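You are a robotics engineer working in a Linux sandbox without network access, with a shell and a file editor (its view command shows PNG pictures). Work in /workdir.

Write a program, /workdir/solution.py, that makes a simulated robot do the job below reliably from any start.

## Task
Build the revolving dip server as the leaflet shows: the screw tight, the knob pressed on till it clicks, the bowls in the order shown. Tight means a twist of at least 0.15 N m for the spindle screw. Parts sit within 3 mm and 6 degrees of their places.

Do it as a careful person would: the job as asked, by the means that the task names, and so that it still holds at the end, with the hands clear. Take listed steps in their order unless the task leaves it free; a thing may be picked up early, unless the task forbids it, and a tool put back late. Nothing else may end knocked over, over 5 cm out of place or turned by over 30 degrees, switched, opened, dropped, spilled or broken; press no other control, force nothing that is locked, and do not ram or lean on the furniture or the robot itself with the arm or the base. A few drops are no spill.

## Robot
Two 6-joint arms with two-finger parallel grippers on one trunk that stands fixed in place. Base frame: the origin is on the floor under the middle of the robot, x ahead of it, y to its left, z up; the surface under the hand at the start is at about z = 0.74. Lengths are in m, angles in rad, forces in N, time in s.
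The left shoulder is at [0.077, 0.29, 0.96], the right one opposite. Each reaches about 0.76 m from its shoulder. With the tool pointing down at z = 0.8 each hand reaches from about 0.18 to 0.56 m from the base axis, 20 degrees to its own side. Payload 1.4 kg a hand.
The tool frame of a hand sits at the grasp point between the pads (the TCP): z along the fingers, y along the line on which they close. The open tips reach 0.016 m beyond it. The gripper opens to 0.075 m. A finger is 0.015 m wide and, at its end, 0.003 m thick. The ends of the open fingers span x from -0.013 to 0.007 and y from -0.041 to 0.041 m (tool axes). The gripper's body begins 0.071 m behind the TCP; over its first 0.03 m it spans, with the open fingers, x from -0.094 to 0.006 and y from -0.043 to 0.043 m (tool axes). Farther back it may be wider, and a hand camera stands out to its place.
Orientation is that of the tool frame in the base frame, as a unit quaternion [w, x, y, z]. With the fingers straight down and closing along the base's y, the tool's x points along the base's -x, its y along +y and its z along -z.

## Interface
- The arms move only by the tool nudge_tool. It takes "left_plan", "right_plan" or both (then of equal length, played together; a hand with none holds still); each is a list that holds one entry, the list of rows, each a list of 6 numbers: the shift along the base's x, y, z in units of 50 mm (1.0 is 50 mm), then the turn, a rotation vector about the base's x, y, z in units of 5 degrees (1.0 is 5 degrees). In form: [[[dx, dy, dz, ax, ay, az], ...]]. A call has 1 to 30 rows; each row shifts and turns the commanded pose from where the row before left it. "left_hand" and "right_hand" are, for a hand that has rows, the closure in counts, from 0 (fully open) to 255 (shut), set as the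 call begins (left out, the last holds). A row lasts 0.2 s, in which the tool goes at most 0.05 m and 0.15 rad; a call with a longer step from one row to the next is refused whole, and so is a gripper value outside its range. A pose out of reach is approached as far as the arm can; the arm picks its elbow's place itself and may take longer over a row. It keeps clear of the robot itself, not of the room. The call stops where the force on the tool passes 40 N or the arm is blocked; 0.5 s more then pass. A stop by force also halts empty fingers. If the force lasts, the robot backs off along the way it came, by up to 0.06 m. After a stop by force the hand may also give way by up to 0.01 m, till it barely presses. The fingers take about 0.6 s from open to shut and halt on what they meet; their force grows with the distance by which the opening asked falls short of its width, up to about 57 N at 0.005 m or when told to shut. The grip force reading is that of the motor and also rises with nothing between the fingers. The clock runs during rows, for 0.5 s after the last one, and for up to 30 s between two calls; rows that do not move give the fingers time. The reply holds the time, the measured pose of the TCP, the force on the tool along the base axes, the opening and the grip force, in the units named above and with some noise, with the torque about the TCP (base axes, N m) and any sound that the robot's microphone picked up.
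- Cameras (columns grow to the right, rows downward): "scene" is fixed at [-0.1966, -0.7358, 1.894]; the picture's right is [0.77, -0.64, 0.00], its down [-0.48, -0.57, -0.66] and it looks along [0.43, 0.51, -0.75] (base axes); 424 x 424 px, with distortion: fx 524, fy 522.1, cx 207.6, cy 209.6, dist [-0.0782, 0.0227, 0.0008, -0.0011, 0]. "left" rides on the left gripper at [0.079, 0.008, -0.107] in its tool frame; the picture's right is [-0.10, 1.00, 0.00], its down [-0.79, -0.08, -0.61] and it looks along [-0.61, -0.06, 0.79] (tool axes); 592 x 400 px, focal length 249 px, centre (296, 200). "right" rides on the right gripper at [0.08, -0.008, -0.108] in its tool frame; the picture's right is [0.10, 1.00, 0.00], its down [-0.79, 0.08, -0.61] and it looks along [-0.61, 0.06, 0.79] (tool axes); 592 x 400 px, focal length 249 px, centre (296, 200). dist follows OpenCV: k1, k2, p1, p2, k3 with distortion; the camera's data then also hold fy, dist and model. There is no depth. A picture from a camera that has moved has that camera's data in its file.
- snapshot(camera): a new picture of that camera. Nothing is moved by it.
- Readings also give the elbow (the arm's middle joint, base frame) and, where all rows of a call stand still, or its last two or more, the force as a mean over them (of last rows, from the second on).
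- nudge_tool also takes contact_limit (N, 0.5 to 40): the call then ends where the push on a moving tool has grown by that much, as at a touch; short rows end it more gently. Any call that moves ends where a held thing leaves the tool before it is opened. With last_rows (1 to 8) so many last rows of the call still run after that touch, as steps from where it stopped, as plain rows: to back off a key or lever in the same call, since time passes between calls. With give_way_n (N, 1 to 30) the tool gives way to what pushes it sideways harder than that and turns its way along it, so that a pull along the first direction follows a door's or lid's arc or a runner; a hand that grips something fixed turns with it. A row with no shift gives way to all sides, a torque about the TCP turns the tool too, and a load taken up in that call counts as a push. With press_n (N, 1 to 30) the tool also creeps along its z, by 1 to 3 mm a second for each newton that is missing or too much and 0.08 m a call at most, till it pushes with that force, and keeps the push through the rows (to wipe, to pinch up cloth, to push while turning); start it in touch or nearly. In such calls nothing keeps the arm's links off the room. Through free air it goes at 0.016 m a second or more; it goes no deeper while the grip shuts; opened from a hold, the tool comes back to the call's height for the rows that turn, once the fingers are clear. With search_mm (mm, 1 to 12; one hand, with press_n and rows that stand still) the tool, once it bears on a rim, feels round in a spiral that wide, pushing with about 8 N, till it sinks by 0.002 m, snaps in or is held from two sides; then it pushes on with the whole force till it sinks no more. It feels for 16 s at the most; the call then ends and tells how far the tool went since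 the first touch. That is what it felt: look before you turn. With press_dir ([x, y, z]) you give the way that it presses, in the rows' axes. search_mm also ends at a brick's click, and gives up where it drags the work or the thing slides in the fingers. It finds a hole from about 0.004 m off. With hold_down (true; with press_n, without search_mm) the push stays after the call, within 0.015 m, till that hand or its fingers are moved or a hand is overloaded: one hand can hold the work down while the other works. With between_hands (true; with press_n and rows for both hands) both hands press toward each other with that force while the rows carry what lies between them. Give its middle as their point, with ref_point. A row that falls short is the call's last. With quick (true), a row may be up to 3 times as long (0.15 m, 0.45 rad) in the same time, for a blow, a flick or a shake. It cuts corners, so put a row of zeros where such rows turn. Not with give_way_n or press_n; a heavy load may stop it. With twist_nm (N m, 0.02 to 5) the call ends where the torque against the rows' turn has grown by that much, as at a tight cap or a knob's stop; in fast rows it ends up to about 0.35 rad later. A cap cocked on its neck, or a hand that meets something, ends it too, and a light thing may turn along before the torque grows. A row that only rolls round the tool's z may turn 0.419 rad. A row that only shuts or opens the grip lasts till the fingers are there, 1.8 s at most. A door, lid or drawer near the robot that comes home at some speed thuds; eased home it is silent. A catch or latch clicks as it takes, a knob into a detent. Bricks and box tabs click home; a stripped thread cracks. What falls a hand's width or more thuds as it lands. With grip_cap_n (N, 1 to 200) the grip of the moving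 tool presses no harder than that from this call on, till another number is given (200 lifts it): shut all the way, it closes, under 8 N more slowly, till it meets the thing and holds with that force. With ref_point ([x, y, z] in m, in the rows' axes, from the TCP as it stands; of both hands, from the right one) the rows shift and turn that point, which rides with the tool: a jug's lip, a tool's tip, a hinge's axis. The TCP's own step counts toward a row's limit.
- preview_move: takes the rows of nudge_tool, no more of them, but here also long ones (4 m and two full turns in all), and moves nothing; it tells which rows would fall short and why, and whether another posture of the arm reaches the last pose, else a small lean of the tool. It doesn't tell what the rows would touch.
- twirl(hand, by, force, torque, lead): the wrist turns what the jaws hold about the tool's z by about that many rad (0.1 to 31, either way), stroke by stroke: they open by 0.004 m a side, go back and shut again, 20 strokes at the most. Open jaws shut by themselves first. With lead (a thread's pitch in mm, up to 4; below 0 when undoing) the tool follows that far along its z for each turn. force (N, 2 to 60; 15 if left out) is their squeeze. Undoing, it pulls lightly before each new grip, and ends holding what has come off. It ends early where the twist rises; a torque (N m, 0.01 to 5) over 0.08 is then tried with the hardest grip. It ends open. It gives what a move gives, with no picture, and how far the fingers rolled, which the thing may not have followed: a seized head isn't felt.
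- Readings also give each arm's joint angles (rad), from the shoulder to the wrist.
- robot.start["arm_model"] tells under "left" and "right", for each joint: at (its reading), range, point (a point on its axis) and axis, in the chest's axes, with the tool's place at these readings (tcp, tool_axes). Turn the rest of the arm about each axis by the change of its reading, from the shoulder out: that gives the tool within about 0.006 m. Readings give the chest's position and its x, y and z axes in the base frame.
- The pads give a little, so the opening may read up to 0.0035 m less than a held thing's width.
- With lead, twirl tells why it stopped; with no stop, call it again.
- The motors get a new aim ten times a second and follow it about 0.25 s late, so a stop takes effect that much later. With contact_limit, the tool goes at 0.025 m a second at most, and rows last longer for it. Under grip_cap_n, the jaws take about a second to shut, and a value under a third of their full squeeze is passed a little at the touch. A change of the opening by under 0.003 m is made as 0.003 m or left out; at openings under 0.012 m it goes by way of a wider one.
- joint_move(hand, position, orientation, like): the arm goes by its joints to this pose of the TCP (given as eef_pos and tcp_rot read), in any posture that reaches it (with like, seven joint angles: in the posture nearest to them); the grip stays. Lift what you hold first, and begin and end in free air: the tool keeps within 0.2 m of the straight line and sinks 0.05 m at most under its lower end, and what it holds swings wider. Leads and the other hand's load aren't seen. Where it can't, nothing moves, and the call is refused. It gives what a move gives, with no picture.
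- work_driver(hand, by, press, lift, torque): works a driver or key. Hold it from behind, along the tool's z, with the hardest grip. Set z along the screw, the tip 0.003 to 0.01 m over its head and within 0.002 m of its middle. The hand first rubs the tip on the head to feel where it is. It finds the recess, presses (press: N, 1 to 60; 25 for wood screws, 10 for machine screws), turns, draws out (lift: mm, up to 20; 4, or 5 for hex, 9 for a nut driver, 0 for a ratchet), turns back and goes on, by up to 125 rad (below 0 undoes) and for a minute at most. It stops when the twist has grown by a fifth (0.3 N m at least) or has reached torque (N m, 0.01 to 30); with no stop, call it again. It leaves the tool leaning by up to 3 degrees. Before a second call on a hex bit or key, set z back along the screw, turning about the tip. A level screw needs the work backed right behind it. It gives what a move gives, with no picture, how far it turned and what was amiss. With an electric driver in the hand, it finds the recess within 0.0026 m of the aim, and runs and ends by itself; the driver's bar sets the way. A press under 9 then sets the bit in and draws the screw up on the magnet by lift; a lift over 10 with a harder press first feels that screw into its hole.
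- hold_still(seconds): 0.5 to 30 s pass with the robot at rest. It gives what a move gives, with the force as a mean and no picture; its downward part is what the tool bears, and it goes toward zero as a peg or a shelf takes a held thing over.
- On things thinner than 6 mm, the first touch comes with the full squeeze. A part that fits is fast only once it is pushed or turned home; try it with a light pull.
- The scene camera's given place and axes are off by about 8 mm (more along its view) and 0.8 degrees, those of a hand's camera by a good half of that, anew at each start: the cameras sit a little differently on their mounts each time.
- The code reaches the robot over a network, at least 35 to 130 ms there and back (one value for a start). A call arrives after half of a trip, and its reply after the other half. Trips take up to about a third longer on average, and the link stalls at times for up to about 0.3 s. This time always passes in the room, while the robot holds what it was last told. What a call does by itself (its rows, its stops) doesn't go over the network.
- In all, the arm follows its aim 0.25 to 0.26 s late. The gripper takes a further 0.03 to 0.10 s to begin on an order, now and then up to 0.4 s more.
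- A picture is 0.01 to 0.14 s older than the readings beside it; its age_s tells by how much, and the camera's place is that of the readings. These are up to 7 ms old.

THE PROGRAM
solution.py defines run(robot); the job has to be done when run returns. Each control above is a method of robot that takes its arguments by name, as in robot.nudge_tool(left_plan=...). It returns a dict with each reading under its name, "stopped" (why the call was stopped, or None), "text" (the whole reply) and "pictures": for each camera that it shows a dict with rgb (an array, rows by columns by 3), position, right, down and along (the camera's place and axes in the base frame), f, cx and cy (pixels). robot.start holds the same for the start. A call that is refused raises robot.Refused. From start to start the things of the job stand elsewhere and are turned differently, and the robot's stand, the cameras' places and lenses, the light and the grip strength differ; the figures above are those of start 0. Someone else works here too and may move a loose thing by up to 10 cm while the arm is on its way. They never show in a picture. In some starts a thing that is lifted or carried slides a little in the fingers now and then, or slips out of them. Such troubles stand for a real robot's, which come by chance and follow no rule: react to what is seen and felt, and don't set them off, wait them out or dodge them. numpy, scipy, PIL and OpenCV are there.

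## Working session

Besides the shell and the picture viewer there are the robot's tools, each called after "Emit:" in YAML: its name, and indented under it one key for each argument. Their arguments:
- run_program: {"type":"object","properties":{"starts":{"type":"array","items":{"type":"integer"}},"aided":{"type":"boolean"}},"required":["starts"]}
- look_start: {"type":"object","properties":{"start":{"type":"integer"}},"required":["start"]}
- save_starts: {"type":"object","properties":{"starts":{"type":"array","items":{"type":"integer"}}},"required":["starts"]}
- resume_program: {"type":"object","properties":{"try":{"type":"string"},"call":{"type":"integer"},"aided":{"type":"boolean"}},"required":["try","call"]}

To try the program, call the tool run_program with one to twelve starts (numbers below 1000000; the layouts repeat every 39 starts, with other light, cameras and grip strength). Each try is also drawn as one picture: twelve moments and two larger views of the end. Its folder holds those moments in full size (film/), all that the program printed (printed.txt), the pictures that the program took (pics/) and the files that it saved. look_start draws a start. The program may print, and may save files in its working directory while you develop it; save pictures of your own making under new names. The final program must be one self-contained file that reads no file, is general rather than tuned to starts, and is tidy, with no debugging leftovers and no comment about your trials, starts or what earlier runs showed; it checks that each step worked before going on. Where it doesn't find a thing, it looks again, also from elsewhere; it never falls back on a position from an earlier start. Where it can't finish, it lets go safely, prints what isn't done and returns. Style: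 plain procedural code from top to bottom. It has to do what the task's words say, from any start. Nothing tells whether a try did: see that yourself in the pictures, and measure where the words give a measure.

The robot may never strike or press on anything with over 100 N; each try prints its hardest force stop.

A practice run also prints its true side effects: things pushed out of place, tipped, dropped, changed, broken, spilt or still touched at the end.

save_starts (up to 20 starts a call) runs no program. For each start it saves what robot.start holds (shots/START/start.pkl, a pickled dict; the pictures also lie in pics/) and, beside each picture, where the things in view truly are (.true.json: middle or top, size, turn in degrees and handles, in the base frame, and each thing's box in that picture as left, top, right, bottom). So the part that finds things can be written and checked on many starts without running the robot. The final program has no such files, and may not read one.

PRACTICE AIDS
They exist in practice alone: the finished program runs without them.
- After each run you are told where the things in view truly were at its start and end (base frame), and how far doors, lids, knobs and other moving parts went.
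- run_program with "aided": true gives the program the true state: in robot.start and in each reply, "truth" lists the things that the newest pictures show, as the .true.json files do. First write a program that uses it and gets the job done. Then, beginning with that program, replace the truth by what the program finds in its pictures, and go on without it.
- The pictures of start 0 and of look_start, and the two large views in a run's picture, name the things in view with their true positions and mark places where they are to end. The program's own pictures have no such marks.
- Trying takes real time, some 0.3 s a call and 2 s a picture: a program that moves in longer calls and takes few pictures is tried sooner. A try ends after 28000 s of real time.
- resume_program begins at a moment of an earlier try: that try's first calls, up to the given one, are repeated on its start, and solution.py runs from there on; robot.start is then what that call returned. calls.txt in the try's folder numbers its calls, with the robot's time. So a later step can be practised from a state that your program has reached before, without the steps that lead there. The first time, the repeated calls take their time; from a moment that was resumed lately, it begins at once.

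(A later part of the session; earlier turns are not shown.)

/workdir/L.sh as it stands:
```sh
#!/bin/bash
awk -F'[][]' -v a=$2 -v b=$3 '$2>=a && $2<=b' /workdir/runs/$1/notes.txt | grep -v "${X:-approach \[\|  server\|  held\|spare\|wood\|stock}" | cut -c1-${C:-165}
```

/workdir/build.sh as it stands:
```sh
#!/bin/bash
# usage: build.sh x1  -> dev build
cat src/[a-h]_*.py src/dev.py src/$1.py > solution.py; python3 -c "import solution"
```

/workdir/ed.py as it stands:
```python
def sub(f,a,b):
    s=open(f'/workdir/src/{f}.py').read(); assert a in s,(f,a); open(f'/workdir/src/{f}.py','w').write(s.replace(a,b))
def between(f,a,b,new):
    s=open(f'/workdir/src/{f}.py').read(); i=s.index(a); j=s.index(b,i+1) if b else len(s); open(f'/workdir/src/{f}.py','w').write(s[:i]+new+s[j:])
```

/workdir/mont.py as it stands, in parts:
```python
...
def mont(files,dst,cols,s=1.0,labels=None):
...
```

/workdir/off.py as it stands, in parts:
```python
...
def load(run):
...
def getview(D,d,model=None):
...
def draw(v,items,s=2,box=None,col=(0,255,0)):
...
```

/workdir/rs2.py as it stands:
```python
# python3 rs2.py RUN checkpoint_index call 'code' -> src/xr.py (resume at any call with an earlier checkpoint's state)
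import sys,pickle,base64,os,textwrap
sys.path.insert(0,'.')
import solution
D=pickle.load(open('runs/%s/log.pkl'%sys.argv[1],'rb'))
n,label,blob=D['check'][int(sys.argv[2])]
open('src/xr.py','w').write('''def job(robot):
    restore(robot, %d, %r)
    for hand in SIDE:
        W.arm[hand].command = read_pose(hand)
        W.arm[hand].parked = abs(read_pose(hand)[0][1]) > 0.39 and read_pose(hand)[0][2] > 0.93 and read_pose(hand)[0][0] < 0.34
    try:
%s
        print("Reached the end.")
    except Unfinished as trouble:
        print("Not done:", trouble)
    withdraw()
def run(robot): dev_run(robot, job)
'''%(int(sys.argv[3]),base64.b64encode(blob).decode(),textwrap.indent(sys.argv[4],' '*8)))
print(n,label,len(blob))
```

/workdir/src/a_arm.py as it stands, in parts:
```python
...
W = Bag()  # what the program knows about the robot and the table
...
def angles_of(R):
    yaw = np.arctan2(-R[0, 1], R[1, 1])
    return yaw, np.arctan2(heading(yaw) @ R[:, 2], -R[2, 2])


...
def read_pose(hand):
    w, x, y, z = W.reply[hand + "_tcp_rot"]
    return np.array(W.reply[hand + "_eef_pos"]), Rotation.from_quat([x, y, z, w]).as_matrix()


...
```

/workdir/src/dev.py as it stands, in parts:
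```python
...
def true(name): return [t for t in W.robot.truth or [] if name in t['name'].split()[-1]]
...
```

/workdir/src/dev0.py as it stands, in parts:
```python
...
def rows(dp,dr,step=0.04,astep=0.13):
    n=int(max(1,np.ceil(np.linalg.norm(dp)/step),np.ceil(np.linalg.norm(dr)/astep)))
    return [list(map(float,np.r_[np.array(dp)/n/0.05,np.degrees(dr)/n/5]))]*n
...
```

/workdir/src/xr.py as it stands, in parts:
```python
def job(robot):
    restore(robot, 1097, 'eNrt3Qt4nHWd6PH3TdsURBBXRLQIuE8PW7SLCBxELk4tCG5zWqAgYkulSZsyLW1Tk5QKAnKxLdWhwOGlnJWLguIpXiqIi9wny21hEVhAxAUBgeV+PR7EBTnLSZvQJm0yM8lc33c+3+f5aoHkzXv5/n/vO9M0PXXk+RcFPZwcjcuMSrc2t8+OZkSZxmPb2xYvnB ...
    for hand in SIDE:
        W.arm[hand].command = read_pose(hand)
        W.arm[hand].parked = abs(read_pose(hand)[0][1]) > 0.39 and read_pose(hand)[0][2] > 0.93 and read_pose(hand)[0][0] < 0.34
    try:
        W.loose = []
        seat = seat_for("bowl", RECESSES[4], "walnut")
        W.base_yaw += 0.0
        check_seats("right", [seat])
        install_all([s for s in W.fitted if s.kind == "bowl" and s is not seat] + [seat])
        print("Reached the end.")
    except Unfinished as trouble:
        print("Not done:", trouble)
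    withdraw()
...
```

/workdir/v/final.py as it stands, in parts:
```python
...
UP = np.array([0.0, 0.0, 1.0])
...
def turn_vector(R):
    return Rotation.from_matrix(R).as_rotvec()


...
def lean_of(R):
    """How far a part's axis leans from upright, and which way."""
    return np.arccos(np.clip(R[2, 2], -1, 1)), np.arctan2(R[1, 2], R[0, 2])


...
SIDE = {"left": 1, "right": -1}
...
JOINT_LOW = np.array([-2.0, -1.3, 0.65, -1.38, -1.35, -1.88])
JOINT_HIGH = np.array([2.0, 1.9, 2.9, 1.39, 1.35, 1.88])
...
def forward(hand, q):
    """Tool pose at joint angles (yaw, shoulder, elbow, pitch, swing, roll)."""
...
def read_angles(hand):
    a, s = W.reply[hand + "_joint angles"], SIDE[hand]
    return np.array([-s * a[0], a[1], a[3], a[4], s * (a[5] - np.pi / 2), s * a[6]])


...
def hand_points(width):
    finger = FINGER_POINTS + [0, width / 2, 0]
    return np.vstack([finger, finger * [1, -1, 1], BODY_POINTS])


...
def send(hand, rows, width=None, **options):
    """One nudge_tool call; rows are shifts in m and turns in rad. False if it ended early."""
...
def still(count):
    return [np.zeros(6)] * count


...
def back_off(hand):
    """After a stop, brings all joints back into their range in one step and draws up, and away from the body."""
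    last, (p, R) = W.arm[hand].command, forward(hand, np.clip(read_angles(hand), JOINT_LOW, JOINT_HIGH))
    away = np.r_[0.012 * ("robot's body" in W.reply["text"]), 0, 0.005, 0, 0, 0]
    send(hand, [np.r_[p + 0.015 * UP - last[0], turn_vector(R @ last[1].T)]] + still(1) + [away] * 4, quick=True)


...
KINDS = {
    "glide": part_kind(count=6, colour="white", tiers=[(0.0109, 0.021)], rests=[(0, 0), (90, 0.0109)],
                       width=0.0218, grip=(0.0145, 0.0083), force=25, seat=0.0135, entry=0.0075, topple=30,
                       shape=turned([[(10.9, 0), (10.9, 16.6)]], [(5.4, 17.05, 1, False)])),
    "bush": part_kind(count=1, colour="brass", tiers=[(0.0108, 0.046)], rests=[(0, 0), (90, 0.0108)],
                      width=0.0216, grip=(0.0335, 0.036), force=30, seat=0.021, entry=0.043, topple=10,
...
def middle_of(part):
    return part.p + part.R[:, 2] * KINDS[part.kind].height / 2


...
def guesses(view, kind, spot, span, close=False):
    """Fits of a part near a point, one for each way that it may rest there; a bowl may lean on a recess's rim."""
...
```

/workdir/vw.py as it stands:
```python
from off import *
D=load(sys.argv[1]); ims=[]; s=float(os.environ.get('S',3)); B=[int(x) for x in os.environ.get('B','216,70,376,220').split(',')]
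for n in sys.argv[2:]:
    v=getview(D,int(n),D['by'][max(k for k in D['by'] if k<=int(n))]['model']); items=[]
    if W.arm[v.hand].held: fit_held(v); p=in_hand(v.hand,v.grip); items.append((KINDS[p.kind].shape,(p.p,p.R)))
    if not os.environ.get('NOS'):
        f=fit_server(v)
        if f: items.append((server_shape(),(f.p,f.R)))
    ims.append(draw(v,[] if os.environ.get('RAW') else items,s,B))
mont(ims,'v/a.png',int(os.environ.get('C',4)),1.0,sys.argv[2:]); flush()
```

```bash
cd /workdir && python3 - <<'E'
from off import *
D=load('044_start1131')
for e in D['log']:
    if 439<=e['n']<=448 and e['call']=='nudge_tool':
        r=e['r']; rows=np.array(e['args'].get('right_plan',[[[0]*6]])[0])
        print(e['n'],len(rows),'pos',np.round(r['right_eef_pos'],3),'q',np.round(r['right_joint angles'],2),'elbow',np.round(r['right_elbow'],3),r['stopped'])
        W.reply=r; print('    yaw,tilt',np.degrees(angles_of(read_pose('right')[1])).round(), 'rows', (rows[:3]*[50,50,50,5,5,5]).round().tolist(), 'sum',(rows.sum(0)*[50,50,50,5,5,5]).round())
        if e['n'] in(441,443): print([x for x in e['extra']])
E
grep -l "robot's body" runs/0[234]*/notes.txt | tr '\n' ' '; grep -h "robot's body" runs/0[23]*/notes.txt runs/044_start1137/notes.txt | cut -c1-200 | head -20; sed -n '92,182p' src/a_arm.py
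```

```text
440 2 pos [ 0.19  -0.151  0.792] q [0.6  0.34 0.   2.34 0.64 1.4  0.53] elbow [ 0.149 -0.24   1.209] None
    yaw,tilt [  2. -14.] rows [[0.0, 0.0, 0.0, 0.0, 0.0, 0.0], [0.0, 0.0, 0.0, 0.0, 0.0, 0.0]] sum [0. 0. 0. 0. 0. 0.]
441 17 pos [ 0.185 -0.136  0.801] q [0.84 0.5  0.   2.09 0.88 1.49 0.08] elbow [ 0.158 -0.191  1.191] None
    yaw,tilt [ 43. -19.] rows [[-1.0, -1.0, 6.0, 0.0, 0.0, 0.0], [0.0, 0.0, 0.0, 0.0, 0.0, 0.0], [-0.0, 2.0, 1.0, -0.0, 1.0, 6.0]] sum [-11.  34.  19.  -9.   6.  89.]
["right hand out of reach, approached as far as the arm can: row 9 (row 9: the arm would meet the robot's body; short by 0.002 m and 0.07 rad)"]
442 6 pos [ 0.185 -0.136  0.801] q [0.84 0.5  0.   2.09 0.88 1.49 0.08] elbow [ 0.158 -0.191  1.191] None
    yaw,tilt [ 43. -19.] rows [[-0.0, -0.0, 15.0, -0.0, -0.0, 0.0], [0.0, 0.0, 0.0, 0.0, 0.0, 0.0], [12.0, 0.0, 5.0, 0.0, 0.0, 0.0]] sum [48. -0. 35. -0. -0.  0.]
443 10 pos [ 0.185 -0.136  0.801] q [0.84 0.5  0.   2.09 0.88 1.49 0.08] elbow [ 0.158 -0.19   1.191] None
    yaw,tilt [ 43. -19.] rows [[-1.0, -2.0, -2.0, -1.0, 0.0, 0.0], [-1.0, 2.0, 1.0, -1.0, 0.0, 6.0], [-1.0, 2.0, 1.0, -1.0, 0.0, 6.0]] sum [-6. 17.  8. -7.  1. 49.]
["right hand out of reach, approached as far as the arm can: row 1 (row 1: the arm would meet the robot's body; short by 0.003 m and 0.017 rad)"]
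444 6 pos [ 0.185 -0.136  0.801] q [0.84 0.5  0.   2.09 0.88 1.49 0.08] elbow [ 0.158 -0.19   1.191] None
    yaw,tilt [ 43. -19.] rows [[-0.0, -0.0, 15.0, 0.0, 0.0, 0.0], [0.0, 0.0, 0.0, 0.0, 0.0, 0.0], [12.0, 0.0, 5.0, 0.0, 0.0, 0.0]] sum [48. -0. 35.  0.  0.  0.]
445 1 pos [ 0.185 -0.136  0.801] q [0.84 0.5  0.   2.09 0.88 1.49 0.08] elbow [ 0.158 -0.19   1.191] None
    yaw,tilt [ 43. -19.] rows [[0, 0, 0, 0, 0, 0]] sum [0 0 0 0 0 0]
446 14 pos [ 0.185 -0.136  0.801] q [0.84 0.5  0.   2.09 0.88 1.49 0.08] elbow [ 0.158 -0.19   1.191] None
    yaw,tilt [ 43. -19.] rows [[0.0, -1.0, 39.0, -0.0, 0.0, 0.0], [0.0, -1.0, 39.0, -0.0, 0.0, 0.0], [0.0, 0.0, 0.0, 0.0, 0.0, 0.0]] sum [ 100. -277.  158.    4.  -26.  -53.]
447 6 pos [ 0.185 -0.136  0.801] q [0.84 0.5  0.   2.09 0.88 1.49 0.08] elbow [ 0.158 -0.19   1.191] None
    yaw,tilt [ 43. -19.] rows [[-0.0, -1.0, 16.0, -0.0, 0.0, 0.0], [0.0, 0.0, 0.0, 0.0, 0.0, 0.0], [12.0, 0.0, 5.0, 0.0, 0.0, 0.0]] sum [48. -1. 36. -0.  0.  0.]
448 14 pos [ 0.185 -0.136  0.801] q [0.84 0.5  0.   2.09 0.88 1.49 0.08] elbow [ 0.158 -0.19   1.191] None
    yaw,tilt [ 43. -19.] rows [[0.0, -1.0, 39.0, -0.0, 0.0, 0.0], [0.0, -1.0, 39.0, -0.0, 0.0, 0.0], [0.0, 0.0, 0.0, 0.0, 0.0, 0.0]] sum [ 100. -277.  158.    4.  -26.  -53.]
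runs/021_start3/notes.txt runs/024_start13/notes.txt runs/027_start84/notes.txt runs/034_start1027/notes.txt runs/044_start1131/notes.txt runs/044_start1137/notes.txt [610] ! None ["right hand out of reach, approached as far as the arm can: row 4 (row 4: the arm would meet the robot's body; short by 0.004 m and 0.017 rad)"]
[618] ! None ["right hand out of reach, approached as far as the arm can: row 4 (row 4: the arm would meet the robot's body; short by 0.004 m and 0.017 rad)"]
[624] ! None ["left hand out of reach, approached as far as the arm can: row 7 (row 7: the arm would meet the robot's body; short by 0.026 m and 0.0 rad)"]
[626] ! None ["left hand out of reach, approached as far as the arm can: row 7 (row 7: the arm would meet the robot's body; short by 0.034 m and 0.0 rad)"]
[635] ! None ["right hand out of reach, approached as far as the arm can: row 4 (row 4: the arm would meet the robot's body; short by 0.005 m and 0.017 rad)"]
[643] ! None ["right hand out of reach, approached as far as the arm can: row 4 (row 4: the arm would meet the robot's body; short by 0.004 m and 0.017 rad)"]
[649] ! None ["left hand out of reach, approached as far as the arm can: row 7 (row 7: the arm would meet the robot's body; short by 0.03 m and 0.0 rad)"]
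[651] ! None ["left hand out of reach, approached as far as the arm can: row 7 (row 7: the arm would meet the robot's body; short by 0.034 m and 0.0 rad)"]
[660] ! None ["right hand out of reach, approached as far as the arm can: row 4 (row 4: the arm would meet the robot's body; short by 0.004 m and 0.017 rad)"]
[668] ! None ["right hand out of reach, approached as far as the arm can: row 4 (row 4: the arm would meet the robot's body; short by 0.004 m and 0.017 rad)"]
[674] ! None ["left hand out of reach, approached as far as the arm can: row 7 (row 7: the arm would meet the robot's body; short by 0.028 m and 0.0 rad)"]
[676] ! None ["left hand out of reach, approached as far as the arm can: row 7 (row 7: the arm would meet the robot's body; short by 0.035 m and 0.0 rad)"]
[685] ! None ["right hand out of reach, approached as far as the arm can: row 3 (row 3: the arm would meet the robot's body; short by 0.003 m and 0.0 rad)"]
[693] ! None ["right hand out of reach, approached as far as the arm can: row 4 (row 4: the arm would meet the robot's body; short by 0.005 m and 0.017 rad)"]
[699] ! None ["left hand out of reach, approached as far as the arm can: row 7 (row 7: the arm would meet the robot's body; short by 0.03 m and 0.0 rad)"]
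[701] ! None ["left hand out of reach, approached as far as the arm can: row 7 (row 7: the arm would meet the robot's body; short by 0.033 m and 0.0 rad)"]
[287] ! None ["right hand out of reach, approached as far as the arm can: row 3 (row 3: the arm would meet the robot's body; short by 0.003 m and 0.0 rad)"]
[289] ! None ["right hand out of reach, approached as far as the arm can: row 3 (row 3: the arm would meet the robot's body; short by 0.009 m and 0.0 rad)"]
[713] ! None ["right hand out of reach, approached as far as the arm can: row 5 (row 5: the arm would meet the robot's body; short by 0.003 m and 0.0 rad)"]
[715] ! None ["right hand out of reach, approached as far as the arm can: row 1 (row 1: the arm would meet the robot's body; short by 0.004 m and 0.017 rad)"]
# ---------------------------------------------------------------- arm model

SIDE = {"left": 1, "right": -1}
UPPER, FORE, BEND, WRIST, HAND, ASIDE = 0.264, 0.2522, 0.2402, 0.074, 0.166, 0.0444
JOINT_LOW = np.array([-2.0, -1.3, 0.65, -1.38, -1.35, -1.88])
JOINT_HIGH = np.array([2.0, 1.9, 2.9, 1.39, 1.35, 1.88])


def shoulder(hand):
    return np.array([0.06, 0.3 * SIDE[hand], 0.96])


def bearing(hand, p):
    d = p - shoulder(hand)
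    return np.arctan2(d[1], d[0])


def forward(hand, q):
    """Tool pose at joint angles (yaw, shoulder, elbow, pitch, swing, roll)."""
    plane, fore = rz(q[0]), q[1] + q[2] - BEND
    pitch = plane @ ry(q[1] + q[2] + q[3] - np.pi)
    R = pitch @ rx(q[4]) @ rz(q[5]) @ DOWN
    wrist = [0.02 + UPPER * np.sin(q[1]) + FORE * np.sin(fore), 0, UPPER * np.cos(q[1]) + FORE * np.cos(fore)]
    return shoulder(hand) + plane @ wrist - WRIST * pitch[:, 2] + R @ [ASIDE, 0, HAND], R


def inverse(hand, p, R):
    """Joint angles for a tool pose; a stretched arm where the pose is too far."""
    w = p - R @ [ASIDE, 0, HAND] - shoulder(hand)
    yaw = np.arctan2(w[1], w[0])
    M = rz(-yaw) @ R @ DOWN
    pitch = np.arctan2(M[0, 2], M[2, 2])
    r, z = np.hypot(w[0], w[1]) - 0.02 + WRIST * np.sin(pitch), w[2] + WRIST * np.cos(pitch)
    elbow = np.arccos(np.clip((r * r + z * z - UPPER ** 2 - FORE ** 2) / (2 * UPPER * FORE), -1, 1))
    lift = np.arctan2(r, z) - np.arctan2(FORE * np.sin(elbow), UPPER + FORE * np.cos(elbow))
    return np.array([yaw, lift, elbow + BEND, pitch + np.pi - lift - elbow - BEND,
                     -np.arcsin(np.clip(M[1, 2], -1, 1)), np.arctan2(M[1, 0], M[1, 1])])


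def joint_error(q, model):
    """True less read joint angles: six offsets, and sag under the arm's weight."""
    pitch = np.sin(q[1] + q[2] + q[3] - np.pi)
    upper, fore = np.sin(q[1]) - 0.6, np.sin(q[1] + q[2] - BEND) - 0.9
    sag = model[6:10] * [upper + 0.5 * fore - 0.15 * pitch, fore - 0.3 * pitch, -pitch, -np.sin(q[4])]
    return model[:6] + np.r_[0, sag, 0]


def true_angles(hand, p, R):
    """Joint angles for a true tool pose, given the shift and lean of the arm's stand."""
    model = W.arm[hand].model
    lean = rx(model[19]) @ ry(model[20])
    return inverse(hand, shoulder(hand) + lean.T @ (p - model[16:19] - shoulder(hand)), lean.T @ R)


def motor_angles(hand, p, R):
    """What the motors must read for the tool to be truly at this pose."""
    q = true_angles(hand, p, R)
    return q - joint_error(q, W.arm[hand].model)


def slack(hand, p, R):
    """How far the nearest joint is from its limit at this pose; below zero it is out of reach."""
    q = true_angles(hand, p, R)
    motors = q - joint_error(q, W.arm[hand].model)
    return min((motors - JOINT_LOW).min(), (JOINT_HIGH - motors).min(), q[2] - JOINT_LOW[2])


def read_angles(hand):
    a, s = W.reply[hand + "_joint angles"], SIDE[hand]
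    return np.array([-s * a[0], a[1], a[3], a[4], s * (a[5] - np.pi / 2), s * a[6]])


def read_pose(hand):
    w, x, y, z = W.reply[hand + "_tcp_rot"]
    return np.array(W.reply[hand + "_eef_pos"]), Rotation.from_quat([x, y, z, w]).as_matrix()


def corrected(hand, q, p, R, model):
    """Carries a pose that was read at joint angles q over to where it truly is."""
    p0, R0 = forward(hand, q)
    p1, R1 = forward(hand, q + joint_error(q, model))
    lean = rx(model[19]) @ ry(model[20])
    return shoulder(hand) + model[16:19] + lean @ (p1 + R1 @ R0.T @ (p - p0) - shoulder(hand)), lean @ R1 @ R0.T @ R


def tool_pose(hand):
    return corrected(hand, read_angles(hand), *read_pose(hand), W.arm[hand].model)


def opening(hand):
    return W.reply[hand + "_grip_width"]
```

```bash
cd /workdir && stat -c '%y %n' runs/044*/notes.txt | cut -c12-19,36-; for d in runs/044*; do tail -1 $d/notes.txt; done; C=200 ./L.sh 044_start1138 315 470 | grep -v '  sits' | head -70
```

```text
05:10:26 runs/044_start1131/notes.txt
05:25:32 runs/044_start1132/notes.txt
05:26:22 runs/044_start1134/notes.txt
05:23:30 runs/044_start1135/notes.txt
05:21:55 runs/044_start1137/notes.txt
05:27:22 runs/044_start1138/notes.txt
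05:25:42 runs/044_start1139/notes.txt
05:27:53 runs/044_start1140/notes.txt
05:22:36 runs/044_start1143/notes.txt
[462] real time 869.2277 mem 253 cpu 147
[892] real time 1752.8599 mem 256 cpu 115
[924] real time 1804.2404 mem 259 cpu 91
[865] real time 1632.8530 mem 253 cpu 88
[892] real time 1559.3320 mem 283 cpu 97
[1097] real time 1885.5833 mem 289 cpu 130
[944] real time 1743.9469 mem 261 cpu 120
[989] real time 1894.5492 mem 286 cpu 114
[837] real time 1600.2461 mem 282 cpu 91
[315]    lowered left [483.1  80.5 786. ] F [-6.0, 2.4, 7.7] w 0.0207 gf 22.9000
[317]    lowered glide err [-0.7 -4.2  1.5] tilt 1 1 z [0.759, 0.781] believed [2.4 1.7 5.6] true [-1.   2.9  4.1]
[324]    hover glide err [ 1.6 -3.8  1.9] tilt 0 0 z [0.767, 0.788] believed [-3.1  1.  13. ] true [-8.8  1.8 11.1]
[329]    hover glide err [ 1.6 -4.   1.6] tilt 0 1 z [0.767, 0.789] believed [-2.1  0.8 13.7] true [-7.8  1.8 12.1]
[331]    lowered left [481.9  76.7 787.7] F [-2.5, 0.2, 3.7] w 0.0207 gf 22.4000
[333]    lowered glide err [ 0.7 -4.8  0.8] tilt 1 2 z [0.761, 0.782] believed [ 5.3 -3.2  6.9] true [ 0.5 -1.4  6.1]
[340]    hover glide err [ 0.9 -3.9  2. ] tilt 1 1 z [0.766, 0.787] believed [-0.8  0.9 12.1] true [-5.9  1.9 10.1]
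[342]    lowered left [483.1  76.4 787.5] F [-0.5, 0.1, 3.9] w 0.0207 gf 22.8000
[344]    lowered glide err [ 0.4 -4.9  1.7] tilt 1 2 z [0.761, 0.782] believed [ 5.9 -3.2  6.8] true [ 1.4 -1.3  5.1]
[350]    hover glide err [ 0.6 -4.1  2.1] tilt 1 1 z [0.767, 0.788] believed [-0.1  0.8 13.2] true [-4.8  1.9 11.1]
[352]    lowered left [481.   79.7 781. ] F [0.6, -0.4, 2.6] w 0.0207 gf 22.5000
[354]    lowered glide err [-0.6 -5.5  1. ] tilt 0 1 z [0.754, 0.775] believed [2.8 0.3 0.1] true [-0.7  2.8 -0.9]
[359]    released glide err [-1.  -4.4  2.1] tilt 0 1 z [0.754, 0.775]
[362] ===== 7 bush t=467 mem 289 cpu 68
[362] move bush right 3.6 [ 0.492 -0.16   0.748] [15. 20. 45. 20.  0.] None
[368]    refind 0.99 88 [ 0.7 -0.1 -0.5] [   1. -172.]
[368]    refind bush err [-2.  -4.6 -1.2] tilt 0 1 z [0.749, 0.795]
[373]    shut right [ 489.8 -161.2  791.1] F [0.0, -0.9, 3.0] w 0.0211 gf 26.8000
[373]    grasp [ 0.9  0.  -1.9]
[377]    lifted bush err [-1.8 -4.2 -0.3] tilt 2 2 z [0.771, 0.819]
[386]    hover bush err [-2.1 -4.4 -0.2] tilt 3 0 z [0.808, 0.856] believed [ 0.7  0.1 47.7] true [ 0.7  0.  47.9]
[391]    lowered right [422.   53.5 810.3] F [-0.7, -1.0, 3.7] w 0.0211 gf 27.2000
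[393]    lowered bush err [-1.7 -3.1 -2.9] tilt 1 1 z [0.768, 0.815] believed [1.  1.  5.2] true [ 0.2 -0.2  8.1]
[398]    released bush err [ 0.5 -0.9  2.6] tilt 0 1 z [0.761, 0.807]
[404] ===== 8 top t=520 mem 289 cpu 69
[404] move top left 4.0 [0.607 0.387 0.747] [ 15.  25. -30.  25.   0.] None
[414]    refind top err [ 0.7 -5.3 -2. ] tilt 0 0 z [0.749, 0.78]
[420]    shut left [602.7 388.6 786.6] F [-4.8, -1.4, 0.1] w 0.0348 gf 58.9000
[420]    grasp [2.1 0.3 0.8]
[426]    lifted top err [ 1.6 -4.9 -0.6] tilt 3 3 z [0.775, 0.822]
[431]    hover top err [-0.5 -3.2  1.2] tilt 0 0 z [0.814, 0.847] believed [-1.  -0.3 39.4] true [-1.3 -1.  38.2]
[435]    lowered left [422.6  57.  816.1] F [-3.2, 1.8, -1.5] w 0.0348 gf 59.0000
[437]    lowered top err [-0.6 -4.4  1.5] tilt 0 0 z [0.775, 0.807] believed [-0.  -0.5 -0.3] true [-0.2 -0.1 -1.8]
[441]    released top err [-0.6 -4.4  1.5] tilt 0 0 z [0.775, 0.806]
[444]    level ('0.90', ([-0.4,  0.8, -0.1]), ([  0.1, -50.2])) [(0, [0.775, 0.806])]
[447] ===== 9 washer t=582 mem 289 cpu 70
[447] move washer right 2.3 [ 0.401 -0.268  0.755] [-0. 20. 45. 20.  0.] None
[453]    refind 0.93 62 [-1.3  2.8  1.5] [  1. 154.]
[453]    refind washer err [-5.  -4.7  1.8] tilt 0 1 z [0.755, 0.764]
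[456]    shut right [ 396. -264.  777.] F [-0.1, 0.2, 0.0] w 0.0289 gf 21.6000
[456]    grasp [-0.1 -0.6  0.5]
[457] ! stopped in row 3 (right hand): the force on the tool passed its limit at 40 N (the readings are from after the stop) []
[460]    lifted washer err [-6.  -4.4  2.7] tilt 4 3 z [0.791, 0.803]
[468]    hover washer err [-5.4 -7.3  2.4] tilt 3 3 z [0.808, 0.819] believed [-0.8 -2.1  7.4] true [3.2 0.7 5. ]
[469]    lowered right [419.3  49.6 828.3] F [-0.3, -0.2, 4.9] w 0.0278 gf 20.6000
```

```bash
cd /workdir && python3 - <<'E'
from off import *
D=load('044_start1138')
for e in D['log']:
    if 454<=e['n']<=460 and e['call']=='nudge_tool':
        r=e['r']; rows=np.array(e['args'].get('right_plan',[[[0]*6]])[0])
        print(e['n'],len(rows),'pos',np.round(r['right_eef_pos'],4),'F',r['right_force'],'T',r['right_wrist_torque'],'w',r['right_grip_width'],'q',np.round(r['right_joint angles'],2), (rows[:4]*[50,50,50,5,5,5]).round(1).tolist())
E
grep -H "force on the tool passed" runs/0[234]*/notes.txt | cut -c1-120; RAW=1 NOS=1 S=2 B=96,0,496,280 C=2 python3 vw.py 044_start1138 453 460 | tail -1
```

```text
454 6 pos [ 0.3991 -0.2597  0.7867] F [0.2, -1.0, 0.8] T [-0.02, 0.01, 0.03] w 0.0429 q [0.12 0.39 0.   2.2  0.21 1.6  0.12] [[3.1, -0.7, 10.0, 1.5, 0.4, -0.9], [0.0, 0.0, 0.0, 0.0, 0.0, 0.0], [-1.3, 1.1, -6.7, -0.5, -0.1, 0.3], [-1.5, 1.0, -6.6, -0.5, -0.1, 0.3]]
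455 3 pos [ 0.3993 -0.2587  0.777 ] F [-1.1, -1.5, 1.6] T [0.03, 0.03, 0.03] w 0.0429 q [0.12 0.42 0.   2.2  0.17 1.6  0.12] [[0.0, 0.0, -3.4, 0.0, 0.0, 0.0], [0.0, 0.0, -3.4, 0.0, 0.0, 0.0], [0.0, 0.0, -3.4, 0.0, 0.0, 0.0]]
456 3 pos [ 0.3989 -0.2581  0.7768] F [-0.1, 0.2, 0.0] T [0.01, 0.03, -0.02] w 0.0289 q [0.12 0.42 0.   2.21 0.17 1.61 0.12] [[0.0, 0.0, 0.0, 0.0, 0.0, 0.0], [0.0, 0.0, 0.0, 0.0, 0.0, 0.0], [0.0, 0.0, 0.0, 0.0, 0.0, 0.0]]
457 4 pos [ 0.3983 -0.2583  0.7778] F [0.6, -0.8, -0.6] T [-0.02, 0.04, 0.0] w 0.0278 q [0.12 0.42 0.   2.2  0.18 1.6  0.12] [[-0.1, 0.7, 6.0, -0.1, 0.0, 0.2], [-0.1, 0.7, 6.0, -0.1, 0.0, 0.2], [0.1, 0.0, 5.8, 0.0, -0.0, 0.0], [0.1, 0.0, 5.8, 0.0, -0.0, 0.0]]
458 6 pos [ 0.3933 -0.2568  0.8149] F [0.4, 0.0, -2.3] T [0.02, -0.04, 0.03] w 0.0278 q [0.13 0.31 0.   2.15 0.35 1.61 0.13] [[-0.2, 0.4, 7.9, -0.1, 0.0, 0.1], [-0.2, 0.4, 7.9, -0.1, 0.0, 0.1], [-0.2, 0.4, 7.9, -0.1, 0.0, 0.1], [-0.2, 0.4, 7.9, -0.1, 0.0, 0.1]]
459 1 pos [ 0.3934 -0.2568  0.8149] F [0.2, -0.3, -2.4] T [0.01, -0.02, 0.04] w 0.0278 q [0.13 0.31 0.   2.15 0.35 1.61 0.13] [[0.0, 0.0, 0.0, 0.0, 0.0, 0.0]]
runs/021_start27/notes.txt:[311] ! stopped in row 26 (left hand): the force on the tool passed its limit at 46 N (the re
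runs/044_start1138/notes.txt:[457] ! stopped in row 3 (right hand): the force on the tool passed its limit at 40 N (the 
[0]    held 0.81 39 [0.1 0.4 0.9] [-0.03   0.008 -0.001]
```

View /workdir/v/a.png

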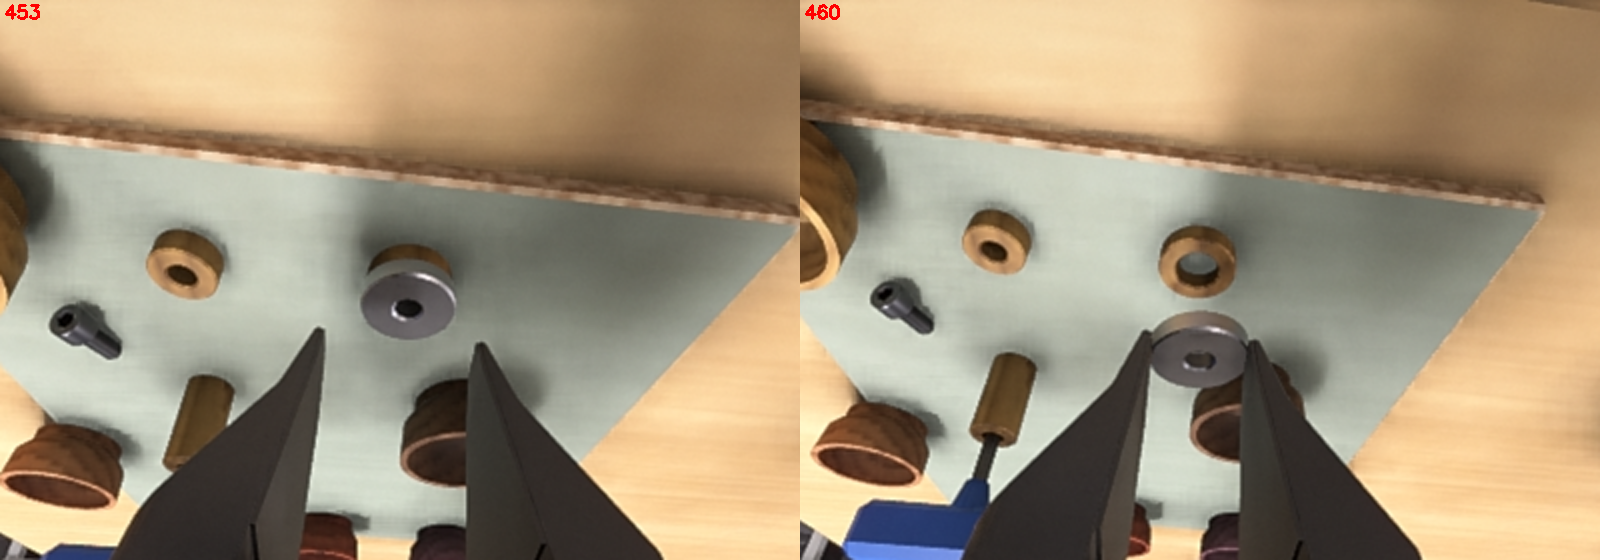

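```bash
cd /workdir && python3 - <<'E'
from ed import *
between('b_move','def back_off','def arc','''def back_off(hand):
    """After a stop, draws away from the body if that was in the way, brings all joints into their range, and lifts."""
    for sideways, climb in ((0, 0.005), (0, 0), (0.006, 0), (-0.006, 0)):
        if "robot's body" in W.reply["text"]:
            send(hand, [np.r_[0.012, sideways, climb, 0, 0, 0]] * 4)
    last, (p, R) = W.arm[hand].command, forward(hand, np.clip(read_angles(hand), JOINT_LOW, JOINT_HIGH))
    step = np.r_[p + 0.015 * UP - last[0], turn_vector(R @ last[1].T)]
    send(hand, [step] + still(1) + [np.r_[0.005 * UP, 0, 0, 0]] * 4, quick=True)


''')
E
./build.sh xf && python3 rs2.py 044_start1131 9 433 'for hand in SIDE: W.arm[hand].parked = PARKED[hand]
install(seat_for("bush"))' && python3 - <<'E'
s=open('/workdir/src/xr.py').read()
s=s.replace("    for hand in SIDE:\n        W.arm[hand].command = read_pose(hand)\n        W.arm[hand].parked = abs(read_pose(hand)[0][1]) > 0.39 and read_pose(hand)[0][2] > 0.93 and read_pose(hand)[0][0] < 0.34\n","").replace("        for hand in SIDE: W.arm[hand].parked = PARKED[hand]\n","")
open('/workdir/src/xr.py','w').write(s)
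E
cut -c1-100 src/xr.py; ./build.sh xr
```

```text
433 listed 10781
def job(robot):
    restore(robot, 433, 'eNrt3QucVHXd+PFzQFbUzLxrhalpkqFieSkzzgoiKoIKljcUWVhc7rTsyoP3KG7Ps5rpoHmP1CQ
    try:
        install(seat_for("bush"))
        print("Reached the end.")
    except Unfinished as trouble:
        print("Not done:", trouble)
    withdraw()
def run(robot): dev_run(robot, job)
```

Emit:
resume_program:
  try: "044_start1131"
  call: 433
  aided: true

```text
start 1131: the program ran to its end; ended at 1153 s after 185 calls; force stops 0; side effects: none; picture: runs/045_start1131/film.png
truly, at the start (base frame, m): server base middle [0.364, 0.056, 0.772], turned 4.0 degrees; ball glide middle [0.228, 0.426, 0.759], turned 77.0 degrees; ball glide middle [0.268, 0.425, 0.759], turned -164.0 degrees; ball glide middle [0.246, 0.36, 0.759], turned -26.0 degrees; ball glide middle [0.377, 0.235, 0.759], turned -50.0 degrees; ball glide middle [0.331, 0.236, 0.759], turned 145.0 degrees; ball glide middle [0.522, 0.255, 0.759], turned 159.0 degrees; spindle bush middle [0.231, -0.152, 0.772], turned -57.0 degrees; server top middle [0.444, 0.44, 0.765], turned 163.0 degrees; stepped washer middle [0.255, -0.21, 0.759], turned -90.0 degrees; walnut dip bowl middle [0.415, -0.298, 0.764], turned 118.0 degrees; cherry dip bowl middle [0.536, -0.359, 0.764], turned 16.0 degrees; purpleheart dip bowl middle [0.505, -0.155, 0.764], turned -90.0 degrees; oak dip bowl middle [0.423, -0.115, 0.764], turned -136.0 degrees; padauk dip bowl middle [0.505, -0.245, 0.764], turned -90.0 degrees; spindle screw middle [0.329, -0.225, 0.754], turned -161.0 degrees
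truly, at the end (base frame, m): server base middle [0.364, 0.056, 0.772], turned 4.0 degrees; ball glide middle [0.295, 0.051, 0.764], turned -43.0 degrees; ball glide middle [0.325, 0.114, 0.764], turned 121.0 degrees; ball glide middle [0.333, -0.007, 0.764], turned -131.0 degrees; ball glide middle [0.395, 0.118, 0.764], turned -64.0 degrees; ball glide middle [0.434, 0.061, 0.764], turned 130.0 degrees; ball glide middle [0.403, -0.002, 0.764], turned 114.0 degrees; spindle bush middle [0.364, 0.056, 0.784], turned -148.0 degrees; server top middle [0.444, 0.44, 0.765], turned 163.0 degrees; stepped washer middle [0.255, -0.21, 0.759], turned -90.0 degrees; walnut dip bowl middle [0.415, -0.298, 0.764], turned 118.0 degrees; cherry dip bowl middle [0.536, -0.359, 0.764], turned 16.0 degrees; purpleheart dip bowl middle [0.505, -0.155, 0.764], turned -90.0 degrees; oak dip bowl middle [0.423, -0.115, 0.764], turned -136.0 degrees; padauk dip bowl middle [0.505, -0.245, 0.764], turned -90.0 degrees; spindle screw middle [0.329, -0.225, 0.754], turned -161.0 degrees
Reached the end.
```

```bash
cd /workdir; C=210 X='approach \[\|  server\|  held\|spare\|wood\|stock\|  sits' ./L.sh 045_start1131 433 1200 | sed 's/hand out of reach, approached as far as the arm can//' | head -70
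```

```text
[433] ===== 0 bush t=646 mem 98 cpu 0
[433] move bush right 48.9 [ 0.156 -0.163  0.751] [  1. -15.  30. -15.   0.] [ 0.331 -0.481  0.751]
[439]    refind 0.68 47 [12.9 11.9  0.6] [90. 90.]
[439]    refind bush err [10.7  9.9  1.3] tilt 90 90 z [0.736, 0.765]
[439] move bush right 36.4 [ 0.192 -0.174  0.751] [ 90. -30.  60.  60.   0.] [0.335 0.28  0.749]
[441] ! None ["right : row 10 (row 10: the arm would meet the robot's body; short by 0.003 m and 0.105 rad)"]
[444] ! None ["right : row 7 (row 7: the arm would meet the robot's body; short by 0.01 m and 0.105 rad)"]
[446] move bush left 43.9 [ 0.192 -0.174  0.751] [-90.  10. -45.  10.   0.] [0.318 0.297 0.76 ]
[450] ! None ["left : row 1 (row 1: the arm would meet the robot's body; short by 0.005 m and 0.017 rad)"]
[450] move bush left 44.2 [ 0.192 -0.174  0.751] [-90.  10. -30.  10.   0.] [0.261 0.34  0.76 ]
[452] ! None ["left : row 1 (row 1: the arm would meet the robot's body; short by 0.007 m and 0.017 rad)"]
[455] ! None ["left : row 4 (row 4: the arm would meet the robot's body; short by 0.006 m and 0.0 rad)"]
[457] move bush right 44.7 [ 0.192 -0.174  0.751] [90.  0. 15.  0.  0.] [ 0.328 -0.472  0.751]
[460] ! None ["right : row 19 (row 19: the arm would meet the robot's body; short by 0.02 m and 0.0 rad)"]
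[463] ! None ["right : row 5 (row 5: the arm would meet the robot's body; short by 0.027 m and 0.0 rad)"]
[465] move bush right 45.3 [ 0.192 -0.174  0.751] [ 70. -10.  30. -10. -20.] [ 0.331 -0.481  0.751]
[467] ! None ["right : row 5 (row 5: the arm would meet the robot's body; short by 0.021 m and 0.087 rad)"]
[470] ! None ["right : row 4 (row 4: the arm would meet the robot's body; short by 0.02 m and 0.017 rad)"]
[472] move bush right 47.0 [ 0.192 -0.174  0.751] [ 90. -10.  30. -10.   0.] [ 0.394 -0.445  0.751]
[474] ! None ["right : row 4 (row 4: the arm would meet the robot's body; short by 0.026 m and 0.105 rad)"]
[477] ! None ["right : row 4 (row 4: the arm would meet the robot's body; short by 0.021 m and 0.017 rad)"]
[479] move bush right 49.4 [ 0.192 -0.174  0.751] [ 90.  15. -60.  15.   0.] [ 0.421 -0.241  0.76 ]
[481] ! None ["right : row 5 (row 5: the arm would meet the robot's body; short by 0.016 m and 0.087 rad)"]
[484] ! None ["right : row 4 (row 4: the arm would meet the robot's body; short by 0.016 m and 0.017 rad)"]
[486] move bush left 49.6 [ 0.192 -0.174  0.751] [-90.  35. -45.  35.   0.] [0.31  0.305 0.76 ]
[489] ! None ["left : row 29 (row 29: the arm would meet the robot's body; short by 0.023 m and 0.0 rad)"]
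[492] ! None ["left : row 4 (row 4: the arm would meet the robot's body; short by 0.011 m and 0.0 rad)"]
[494] move bush left 49.8 [ 0.192 -0.174  0.751] [-90.  35.  45.  35.   0.] [0.36  0.305 0.76 ]
[496] ! None ["left : row 4 (row 4: the arm would meet the robot's body; short by 0.014 m and 0.0 rad)"]
[499] ! None ["left : row 4 (row 4: the arm would meet the robot's body; short by 0.009 m and 0.0 rad)"]
[501] move bush right 50.5 [ 0.192 -0.174  0.751] [90. 25. 15. 25.  0.] [ 0.328 -0.472  0.751]
[504] ! None ["right : row 19 (row 19: the arm would meet the robot's body; short by 0.011 m and 0.0 rad)"]
[507] ! None ["right : row 5 (row 5: the arm would meet the robot's body; short by 0.021 m and 0.0 rad)"]
[509] move bush right 56.4 [ 0.192 -0.174  0.751] [ 90. -30.  60.  60.   0.] [0.335 0.28  0.749]
[511] ! None ["right : row 8 (row 8: the arm would meet the robot's body; short by 0.011 m and 0.105 rad)"]
[514] ! None ["right : row 3 (row 3: the arm would meet the robot's body; short by 0.009 m and 0.035 rad)"]
[516] move bush left 56.8 [ 0.192 -0.174  0.751] [-110.   45.   45.   45.  -20.] [0.36  0.305 0.76 ]
[519] ! None ["left : row 28 (row 28: the arm would meet the robot's body; short by 0.003 m and 0.0 rad)"]
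[523] ! None ["left : row 1 (row 1: the arm would meet the robot's body; short by 0.007 m and 0.017 rad)"]
[523] move bush right 59.9 [ 0.192 -0.174  0.751] [ -0. -15.  30. -15.   0.] [ 0.421 -0.241  0.76 ]
[529]    refind 0.44 39 [  5.1 -12.   -1. ] [90.  0.]
[529]    refind bush err [15.8 -2.1  0.3] tilt 90 90 z [0.736, 0.765]
[529] move bush right 58.8 [ 0.174 -0.163  0.75 ] [  0. -15.  30. -15.   0.] [ 0.394 -0.445  0.751]
[534]    refind 0.78 37 [5.8 0.3 1.9] [90. 90.]
[534]    refind bush err [21.4 -2.   2.2] tilt 90 90 z [0.736, 0.765]
[534] move bush right 56.5 [ 0.203 -0.14   0.752] [ -0. -15.  60. -15.   0.] [ 0.371 -0.192  0.76 ]
[539]    refind 0.56 45 [-12.9  -0.2  -2. ] [90.  0.]
[539]    refind bush err [ 8.3 -2.2  0.2] tilt 90 90 z [0.736, 0.765]
[539] move bush right 48.5 [ 0.212 -0.163  0.75 ] [  0. -15.  30. -15.   0.] [ 0.331 -0.481  0.751]
[544]    refind 0.78 65 [-6.9 -0.3  0.6] [90.  0.]
[544]    refind bush err [ 1.6 -2.5  0.8] tilt 90 90 z [0.736, 0.765]
[548]    shut right [ 198.4 -164.6  760.7] F [0.0, 0.9, 0.4] w 0.0211 gf 27.2000
[548]    grasp [-0.5  1.2 -1.3]
[551]    lifted bush err [ 2.2 -3.1  1.2] tilt 90 90 z [0.752, 0.782]
[561] move bush right 18.8 [ 0.331 -0.481  0.751] [ 30. -35.  60.  55.   0.] [0.335 0.28  0.749]
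[566]    refind 0.92 73 [-5.4  2.2 -0.1] [90. 30.]
[566]    refind bush err [-4.1 -5.1  0.7] tilt 90 90 z [0.737, 0.764]
[570]    shut right [ 361.1 -456.5  761. ] F [-1.9, 0.6, 2.0] w 0.0216 gf 27.9000
[570]    grasp [-1.9 -1.6 -1.2]
[574]    lifted bush err [-3.7 -5.3  2.2] tilt 90 89 z [0.759, 0.787]
[584] move bush left 1.5 [0.335 0.28  0.749] [ -0.   0. -45.   0.   0.] None
[591]    refind 0.99 77 [ 3.  2. -1.] [  1. 171.]
[591]    refind bush err [ 3.1 -1.6 -1. ] tilt 180 1 z [0.749, 0.795]
[595]    shut left [338.5 282.5 790.1] F [-0.8, -1.3, 0.9] w 0.0209 gf 26.3000
[595]    grasp [ 0.  -0.1 -1.8]
[598]    lifted bush err [ 2.  -2.2 -0.1] tilt 179 0 z [0.763, 0.81]
[605]    hover bush err [ 0.1 -2.4 -0. ] tilt 179 1 z [0.81, 0.857] believed [-0.7  0.4 49.9] true [-0.  -0.3 49.9]
[610]    lowered left [365.9  52.  802.4] F [0.2, -1.1, 2.2] w 0.0209 gf 26.1000
[612]    lowered bush err [ 0.3 -2.1  1.9] tilt 180 2 z [0.761, 0.808] believed [-0.5  0.7  1.8] true [ 0.6 -0.8 -0.2]
[617]    released bush err [ 0.8 -2.5  1. ] tilt 180 2 z [0.761, 0.807]
```

```bash
cd /workdir && cat > body.py <<'E'
from off import *
B=[];F=[]
for run in sorted(glob.glob('runs/0[234]*/log.pkl')):
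    try: D=pickle.load(open(run,'rb'))
    except Exception as e: continue
    for e in D['log']:
        if e['call']!='nudge_tool': continue
        h='left' if 'left_plan' in e['args'] else 'right'; W.reply=e['r']; p,R=read_pose(h)
        blocked=any("robot's body" in x for x in e['extra'])
        if blocked: B.append((run[5:-8],e['n'],h,p,R))
        elif p[0]<.27: F.append((run[5:-8],e['n'],h,p,R))
pickle.dump((B,F),open('v/body.pkl','wb'))
seen=set()
for r,n,h,p,R in B:
    k=(h,tuple((p/.01).round()),tuple((np.degrees(angles_of(R))/8).round()))
    if k in seen: continue
    seen.add(k); b=p+hand_points(.03)@R.T; i=b[:,0].argmin()
    print(r,n,h,p.round(3),np.degrees(angles_of(R)).round(),'xmin',b[i].round(3))
print(len(B),len(F))
E
python3 body.py
```

```text
021_start3 610 right [ 0.258 -0.277  0.799] [44. 24.] xmin [ 0.14  -0.357  0.867]
021_start3 618 right [ 0.246 -0.276  0.794] [-46.  21.] xmin [ 0.134 -0.195  0.869]
021_start3 624 left [ 0.252 -0.277  0.843] [-45.  39.] xmin [ 0.13  -0.182  0.874]
021_start3 626 left [ 0.252 -0.271  0.833] [-45.  38.] xmin [ 0.13  -0.177  0.866]
021_start3 643 right [ 0.248 -0.275  0.795] [-46.  21.] xmin [ 0.135 -0.194  0.869]
021_start3 651 left [ 0.254 -0.272  0.839] [-45.  39.] xmin [ 0.13  -0.179  0.869]
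021_start3 676 left [ 0.255 -0.275  0.834] [-45.  38.] xmin [ 0.132 -0.182  0.868]
021_start3 693 right [ 0.248 -0.275  0.794] [-47.  21.] xmin [ 0.136 -0.193  0.869]
024_start13 287 right [0.195 0.21  0.823] [153.  35.] xmin [0.133 0.184 0.93 ]
024_start13 289 right [0.202 0.208 0.8  ] [153.  36.] xmin [0.14  0.181 0.907]
027_start84 713 right [ 0.221 -0.27   0.813] [76.  6.] xmin [ 0.167 -0.283  0.931]
034_start1027 342 right [0.195 0.214 0.845] [149.  35.] xmin [0.131 0.19  0.951]
034_start1027 347 right [0.206 0.217 0.811] [151.  29.] xmin [0.132 0.197 0.912]
034_start1027 349 right [0.208 0.213 0.806] [150.  27.] xmin [0.132 0.197 0.905]
044_start1131 441 right [ 0.185 -0.136  0.801] [ 43. -19.] xmin [ 0.134 -0.162  0.928]
044_start1137 753 right [ 0.217 -0.268  0.818] [75.  6.] xmin [ 0.165 -0.282  0.937]
045_start1131 441 right [ 0.186 -0.134  0.802] [ 45. -19.] xmin [ 0.136 -0.163  0.928]
045_start1131 444 right [ 0.196 -0.122  0.824] [ 77. -25.] xmin [ 0.153 -0.091  0.903]
045_start1131 450 left [ 0.205 -0.128  0.819] [-88.   8.] xmin [ 0.152 -0.153  0.964]
045_start1131 452 left [ 0.204 -0.128  0.819] [-88.   8.] xmin [ 0.151 -0.153  0.964]
045_start1131 455 left [ 0.204 -0.143  0.82 ] [-88.   7.] xmin [ 0.152 -0.172  0.964]
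045_start1131 460 right [ 0.186 -0.119  0.87 ] [91.  4.] xmin [ 0.129 -0.087  1.013]
045_start1131 463 right [ 0.198 -0.12   0.838] [92.  3.] xmin [ 0.139 -0.085  0.979]
045_start1131 467 right [ 0.198 -0.119  0.829] [76. -4.] xmin [ 0.149 -0.116  0.911]
045_start1131 470 right [ 0.2   -0.121  0.827] [72. -6.] xmin [ 0.152 -0.111  0.909]
045_start1131 474 right [ 0.197 -0.138  0.827] [85. -7.] xmin [ 0.148 -0.137  0.909]
045_start1131 481 right [ 0.198 -0.149  0.831] [91. 13.] xmin [ 0.139 -0.14   0.976]
045_start1131 489 left [ 0.2   -0.144  0.831] [-87.  32.] xmin [ 0.148 -0.109  0.975]
045_start1131 492 left [ 0.208 -0.149  0.823] [-88.  33.] xmin [ 0.156 -0.11   0.965]
045_start1131 496 left [ 0.208 -0.118  0.808] [-87.  31.] xmin [ 0.157 -0.086  0.953]
045_start1131 499 left [ 0.208 -0.12   0.823] [-88.  34.] xmin [ 0.156 -0.081  0.966]
045_start1131 504 right [ 0.188 -0.127  0.869] [91. 29.] xmin [ 0.128 -0.158  1.011]
045_start1131 507 right [ 0.197 -0.125  0.841] [92. 29.] xmin [ 0.139 -0.156  0.983]
045_start1131 511 right [ 0.199 -0.12   0.832] [91. -8.] xmin [ 0.144 -0.058  0.965]
045_start1131 514 right [ 0.208 -0.115  0.841] [ 91. -19.] xmin [ 0.152 -0.029  0.96 ]
045_start1131 519 left [ 0.201 -0.117  0.812] [-107.   43.] xmin [ 0.152 -0.133  0.927]
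045_start1131 523 left [ 0.2   -0.117  0.805] [-109.   44.] xmin [ 0.153 -0.129  0.922]
69 2250
```

```bash
cd /workdir && cat > body2.py <<'E'
from off import *
B,F=pickle.load(open('v/body.pkl','rb'))
PB=np.array([b[3] for b in B]);RB=np.array([b[4][0] for b in B]);PF=np.array([b[3] for b in F]);RF=np.array([b[4][0] for b in F])
res=[]
for a,b,c in product(np.arange(-.06,.12,.005),np.arange(.03,.16,.005),np.arange(-.2,-.03,.01)):
    f=lambda P,R:P[:,0]+a*R[:,0]-b*abs(R[:,1])+c*R[:,2]
    xb,xf=f(PB,RB),f(PF,RF); X=np.percentile(xb,85)
    res.append(((xf<X).sum(),xb.std(),a,b,c,X,xb.min(),xb.max()))
res=np.array(res)
print(res[np.lexsort((res[:,1],res[:,0]))][:6].round(3)); print(res[res[:,1].argsort()][:4].round(3))
E
python3 body2.py
```

```text
[[270.      0.034   0.045   0.06   -0.12    0.149   0.126   0.269]
 [270.      0.035   0.045   0.07   -0.12    0.14    0.116   0.264]
 [270.      0.037   0.05    0.075  -0.12    0.134   0.111   0.266]
 [272.      0.039   0.055   0.085  -0.12    0.124   0.101   0.265]
 [273.      0.032   0.04    0.06   -0.12    0.151   0.126   0.265]
 [273.      0.033   0.045   0.06   -0.11    0.15    0.126   0.264]]
[[625.      0.016  -0.005   0.03   -0.08    0.209   0.155   0.225]
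 [612.      0.016  -0.01    0.03   -0.08    0.21    0.155   0.221]
 [567.      0.016  -0.      0.03   -0.08    0.206   0.155   0.229]
 [530.      0.016  -0.005   0.03   -0.09    0.206   0.155   0.23 ]]
```

```bash
cd /workdir && cat > lb.py <<'E'
from off import *
D=load('045_start1131'); ims=[]
for n in (439,529,534,539,544):
    v=getview(D,n,D['by'][n]['model']); t=true('bush')[0]
    G=guesses(v,'bush',np.array(t['centre'])+[-.02,0,0],.012,True)+guesses(v,'bush',np.array(t['centre']),.012,True)
    G.sort(key=lambda f:-f.merit-.003*f.count)
    print(n,[(round(f.merit,2),f.count,int(np.degrees(lean_of(f.R)[1])),((middle_of(f)-t['centre'])*1e3).round().tolist()[:2]) for f in G[:4]])
    ims.append(draw(v,[(KINDS['bush'].shape,(G[0].p,G[0].R))],3,(196,70,396,230)))
mont(ims,'v/a.png',3,1.0,['439','529','534','539','544'])
E
python3 lb.py
```

```text
439 [(np.float32(0.69), 48, 89, [11.0, 10.0]), (np.float32(0.37), 36, 0, [9.0, -2.0]), (np.float32(0.39), 28, -108, [12.0, -3.0]), (np.float32(0.23), 21, 165, [9.0, -4.0])]
529 [(np.float32(0.42), 33, 2, [8.0, -2.0]), (np.float32(0.34), 29, 59, [13.0, 7.0]), (np.float32(0.35), 19, -179, [3.0, -4.0]), (np.float32(0.31), 25, 0, [-8.0, -2.0])]
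534 [(np.float32(0.25), 25, 0, [7.0, -2.0]), (np.float32(0.23), 16, -83, [9.0, -9.0]), (np.float32(0.19), 12, 56, [13.0, -4.0]), (np.float32(0.14), 8, 160, [-3.0, 4.0])]
539 [(np.float32(0.74), 60, 0, [3.0, -2.0]), (np.float32(0.54), 45, 0, [-7.0, -2.0]), (np.float32(0.46), 32, 165, [-10.0, -2.0]), (np.float32(0.37), 31, 161, [3.0, -5.0])]
544 [(np.float32(0.78), 65, 0, [2.0, -2.0]), (np.float32(0.62), 53, 0, [-7.0, -2.0]), (np.float32(0.38), 25, -102, [-11.0, -6.0]), (np.float32(0.36), 23, 23, [-11.0, -3.0])]
```

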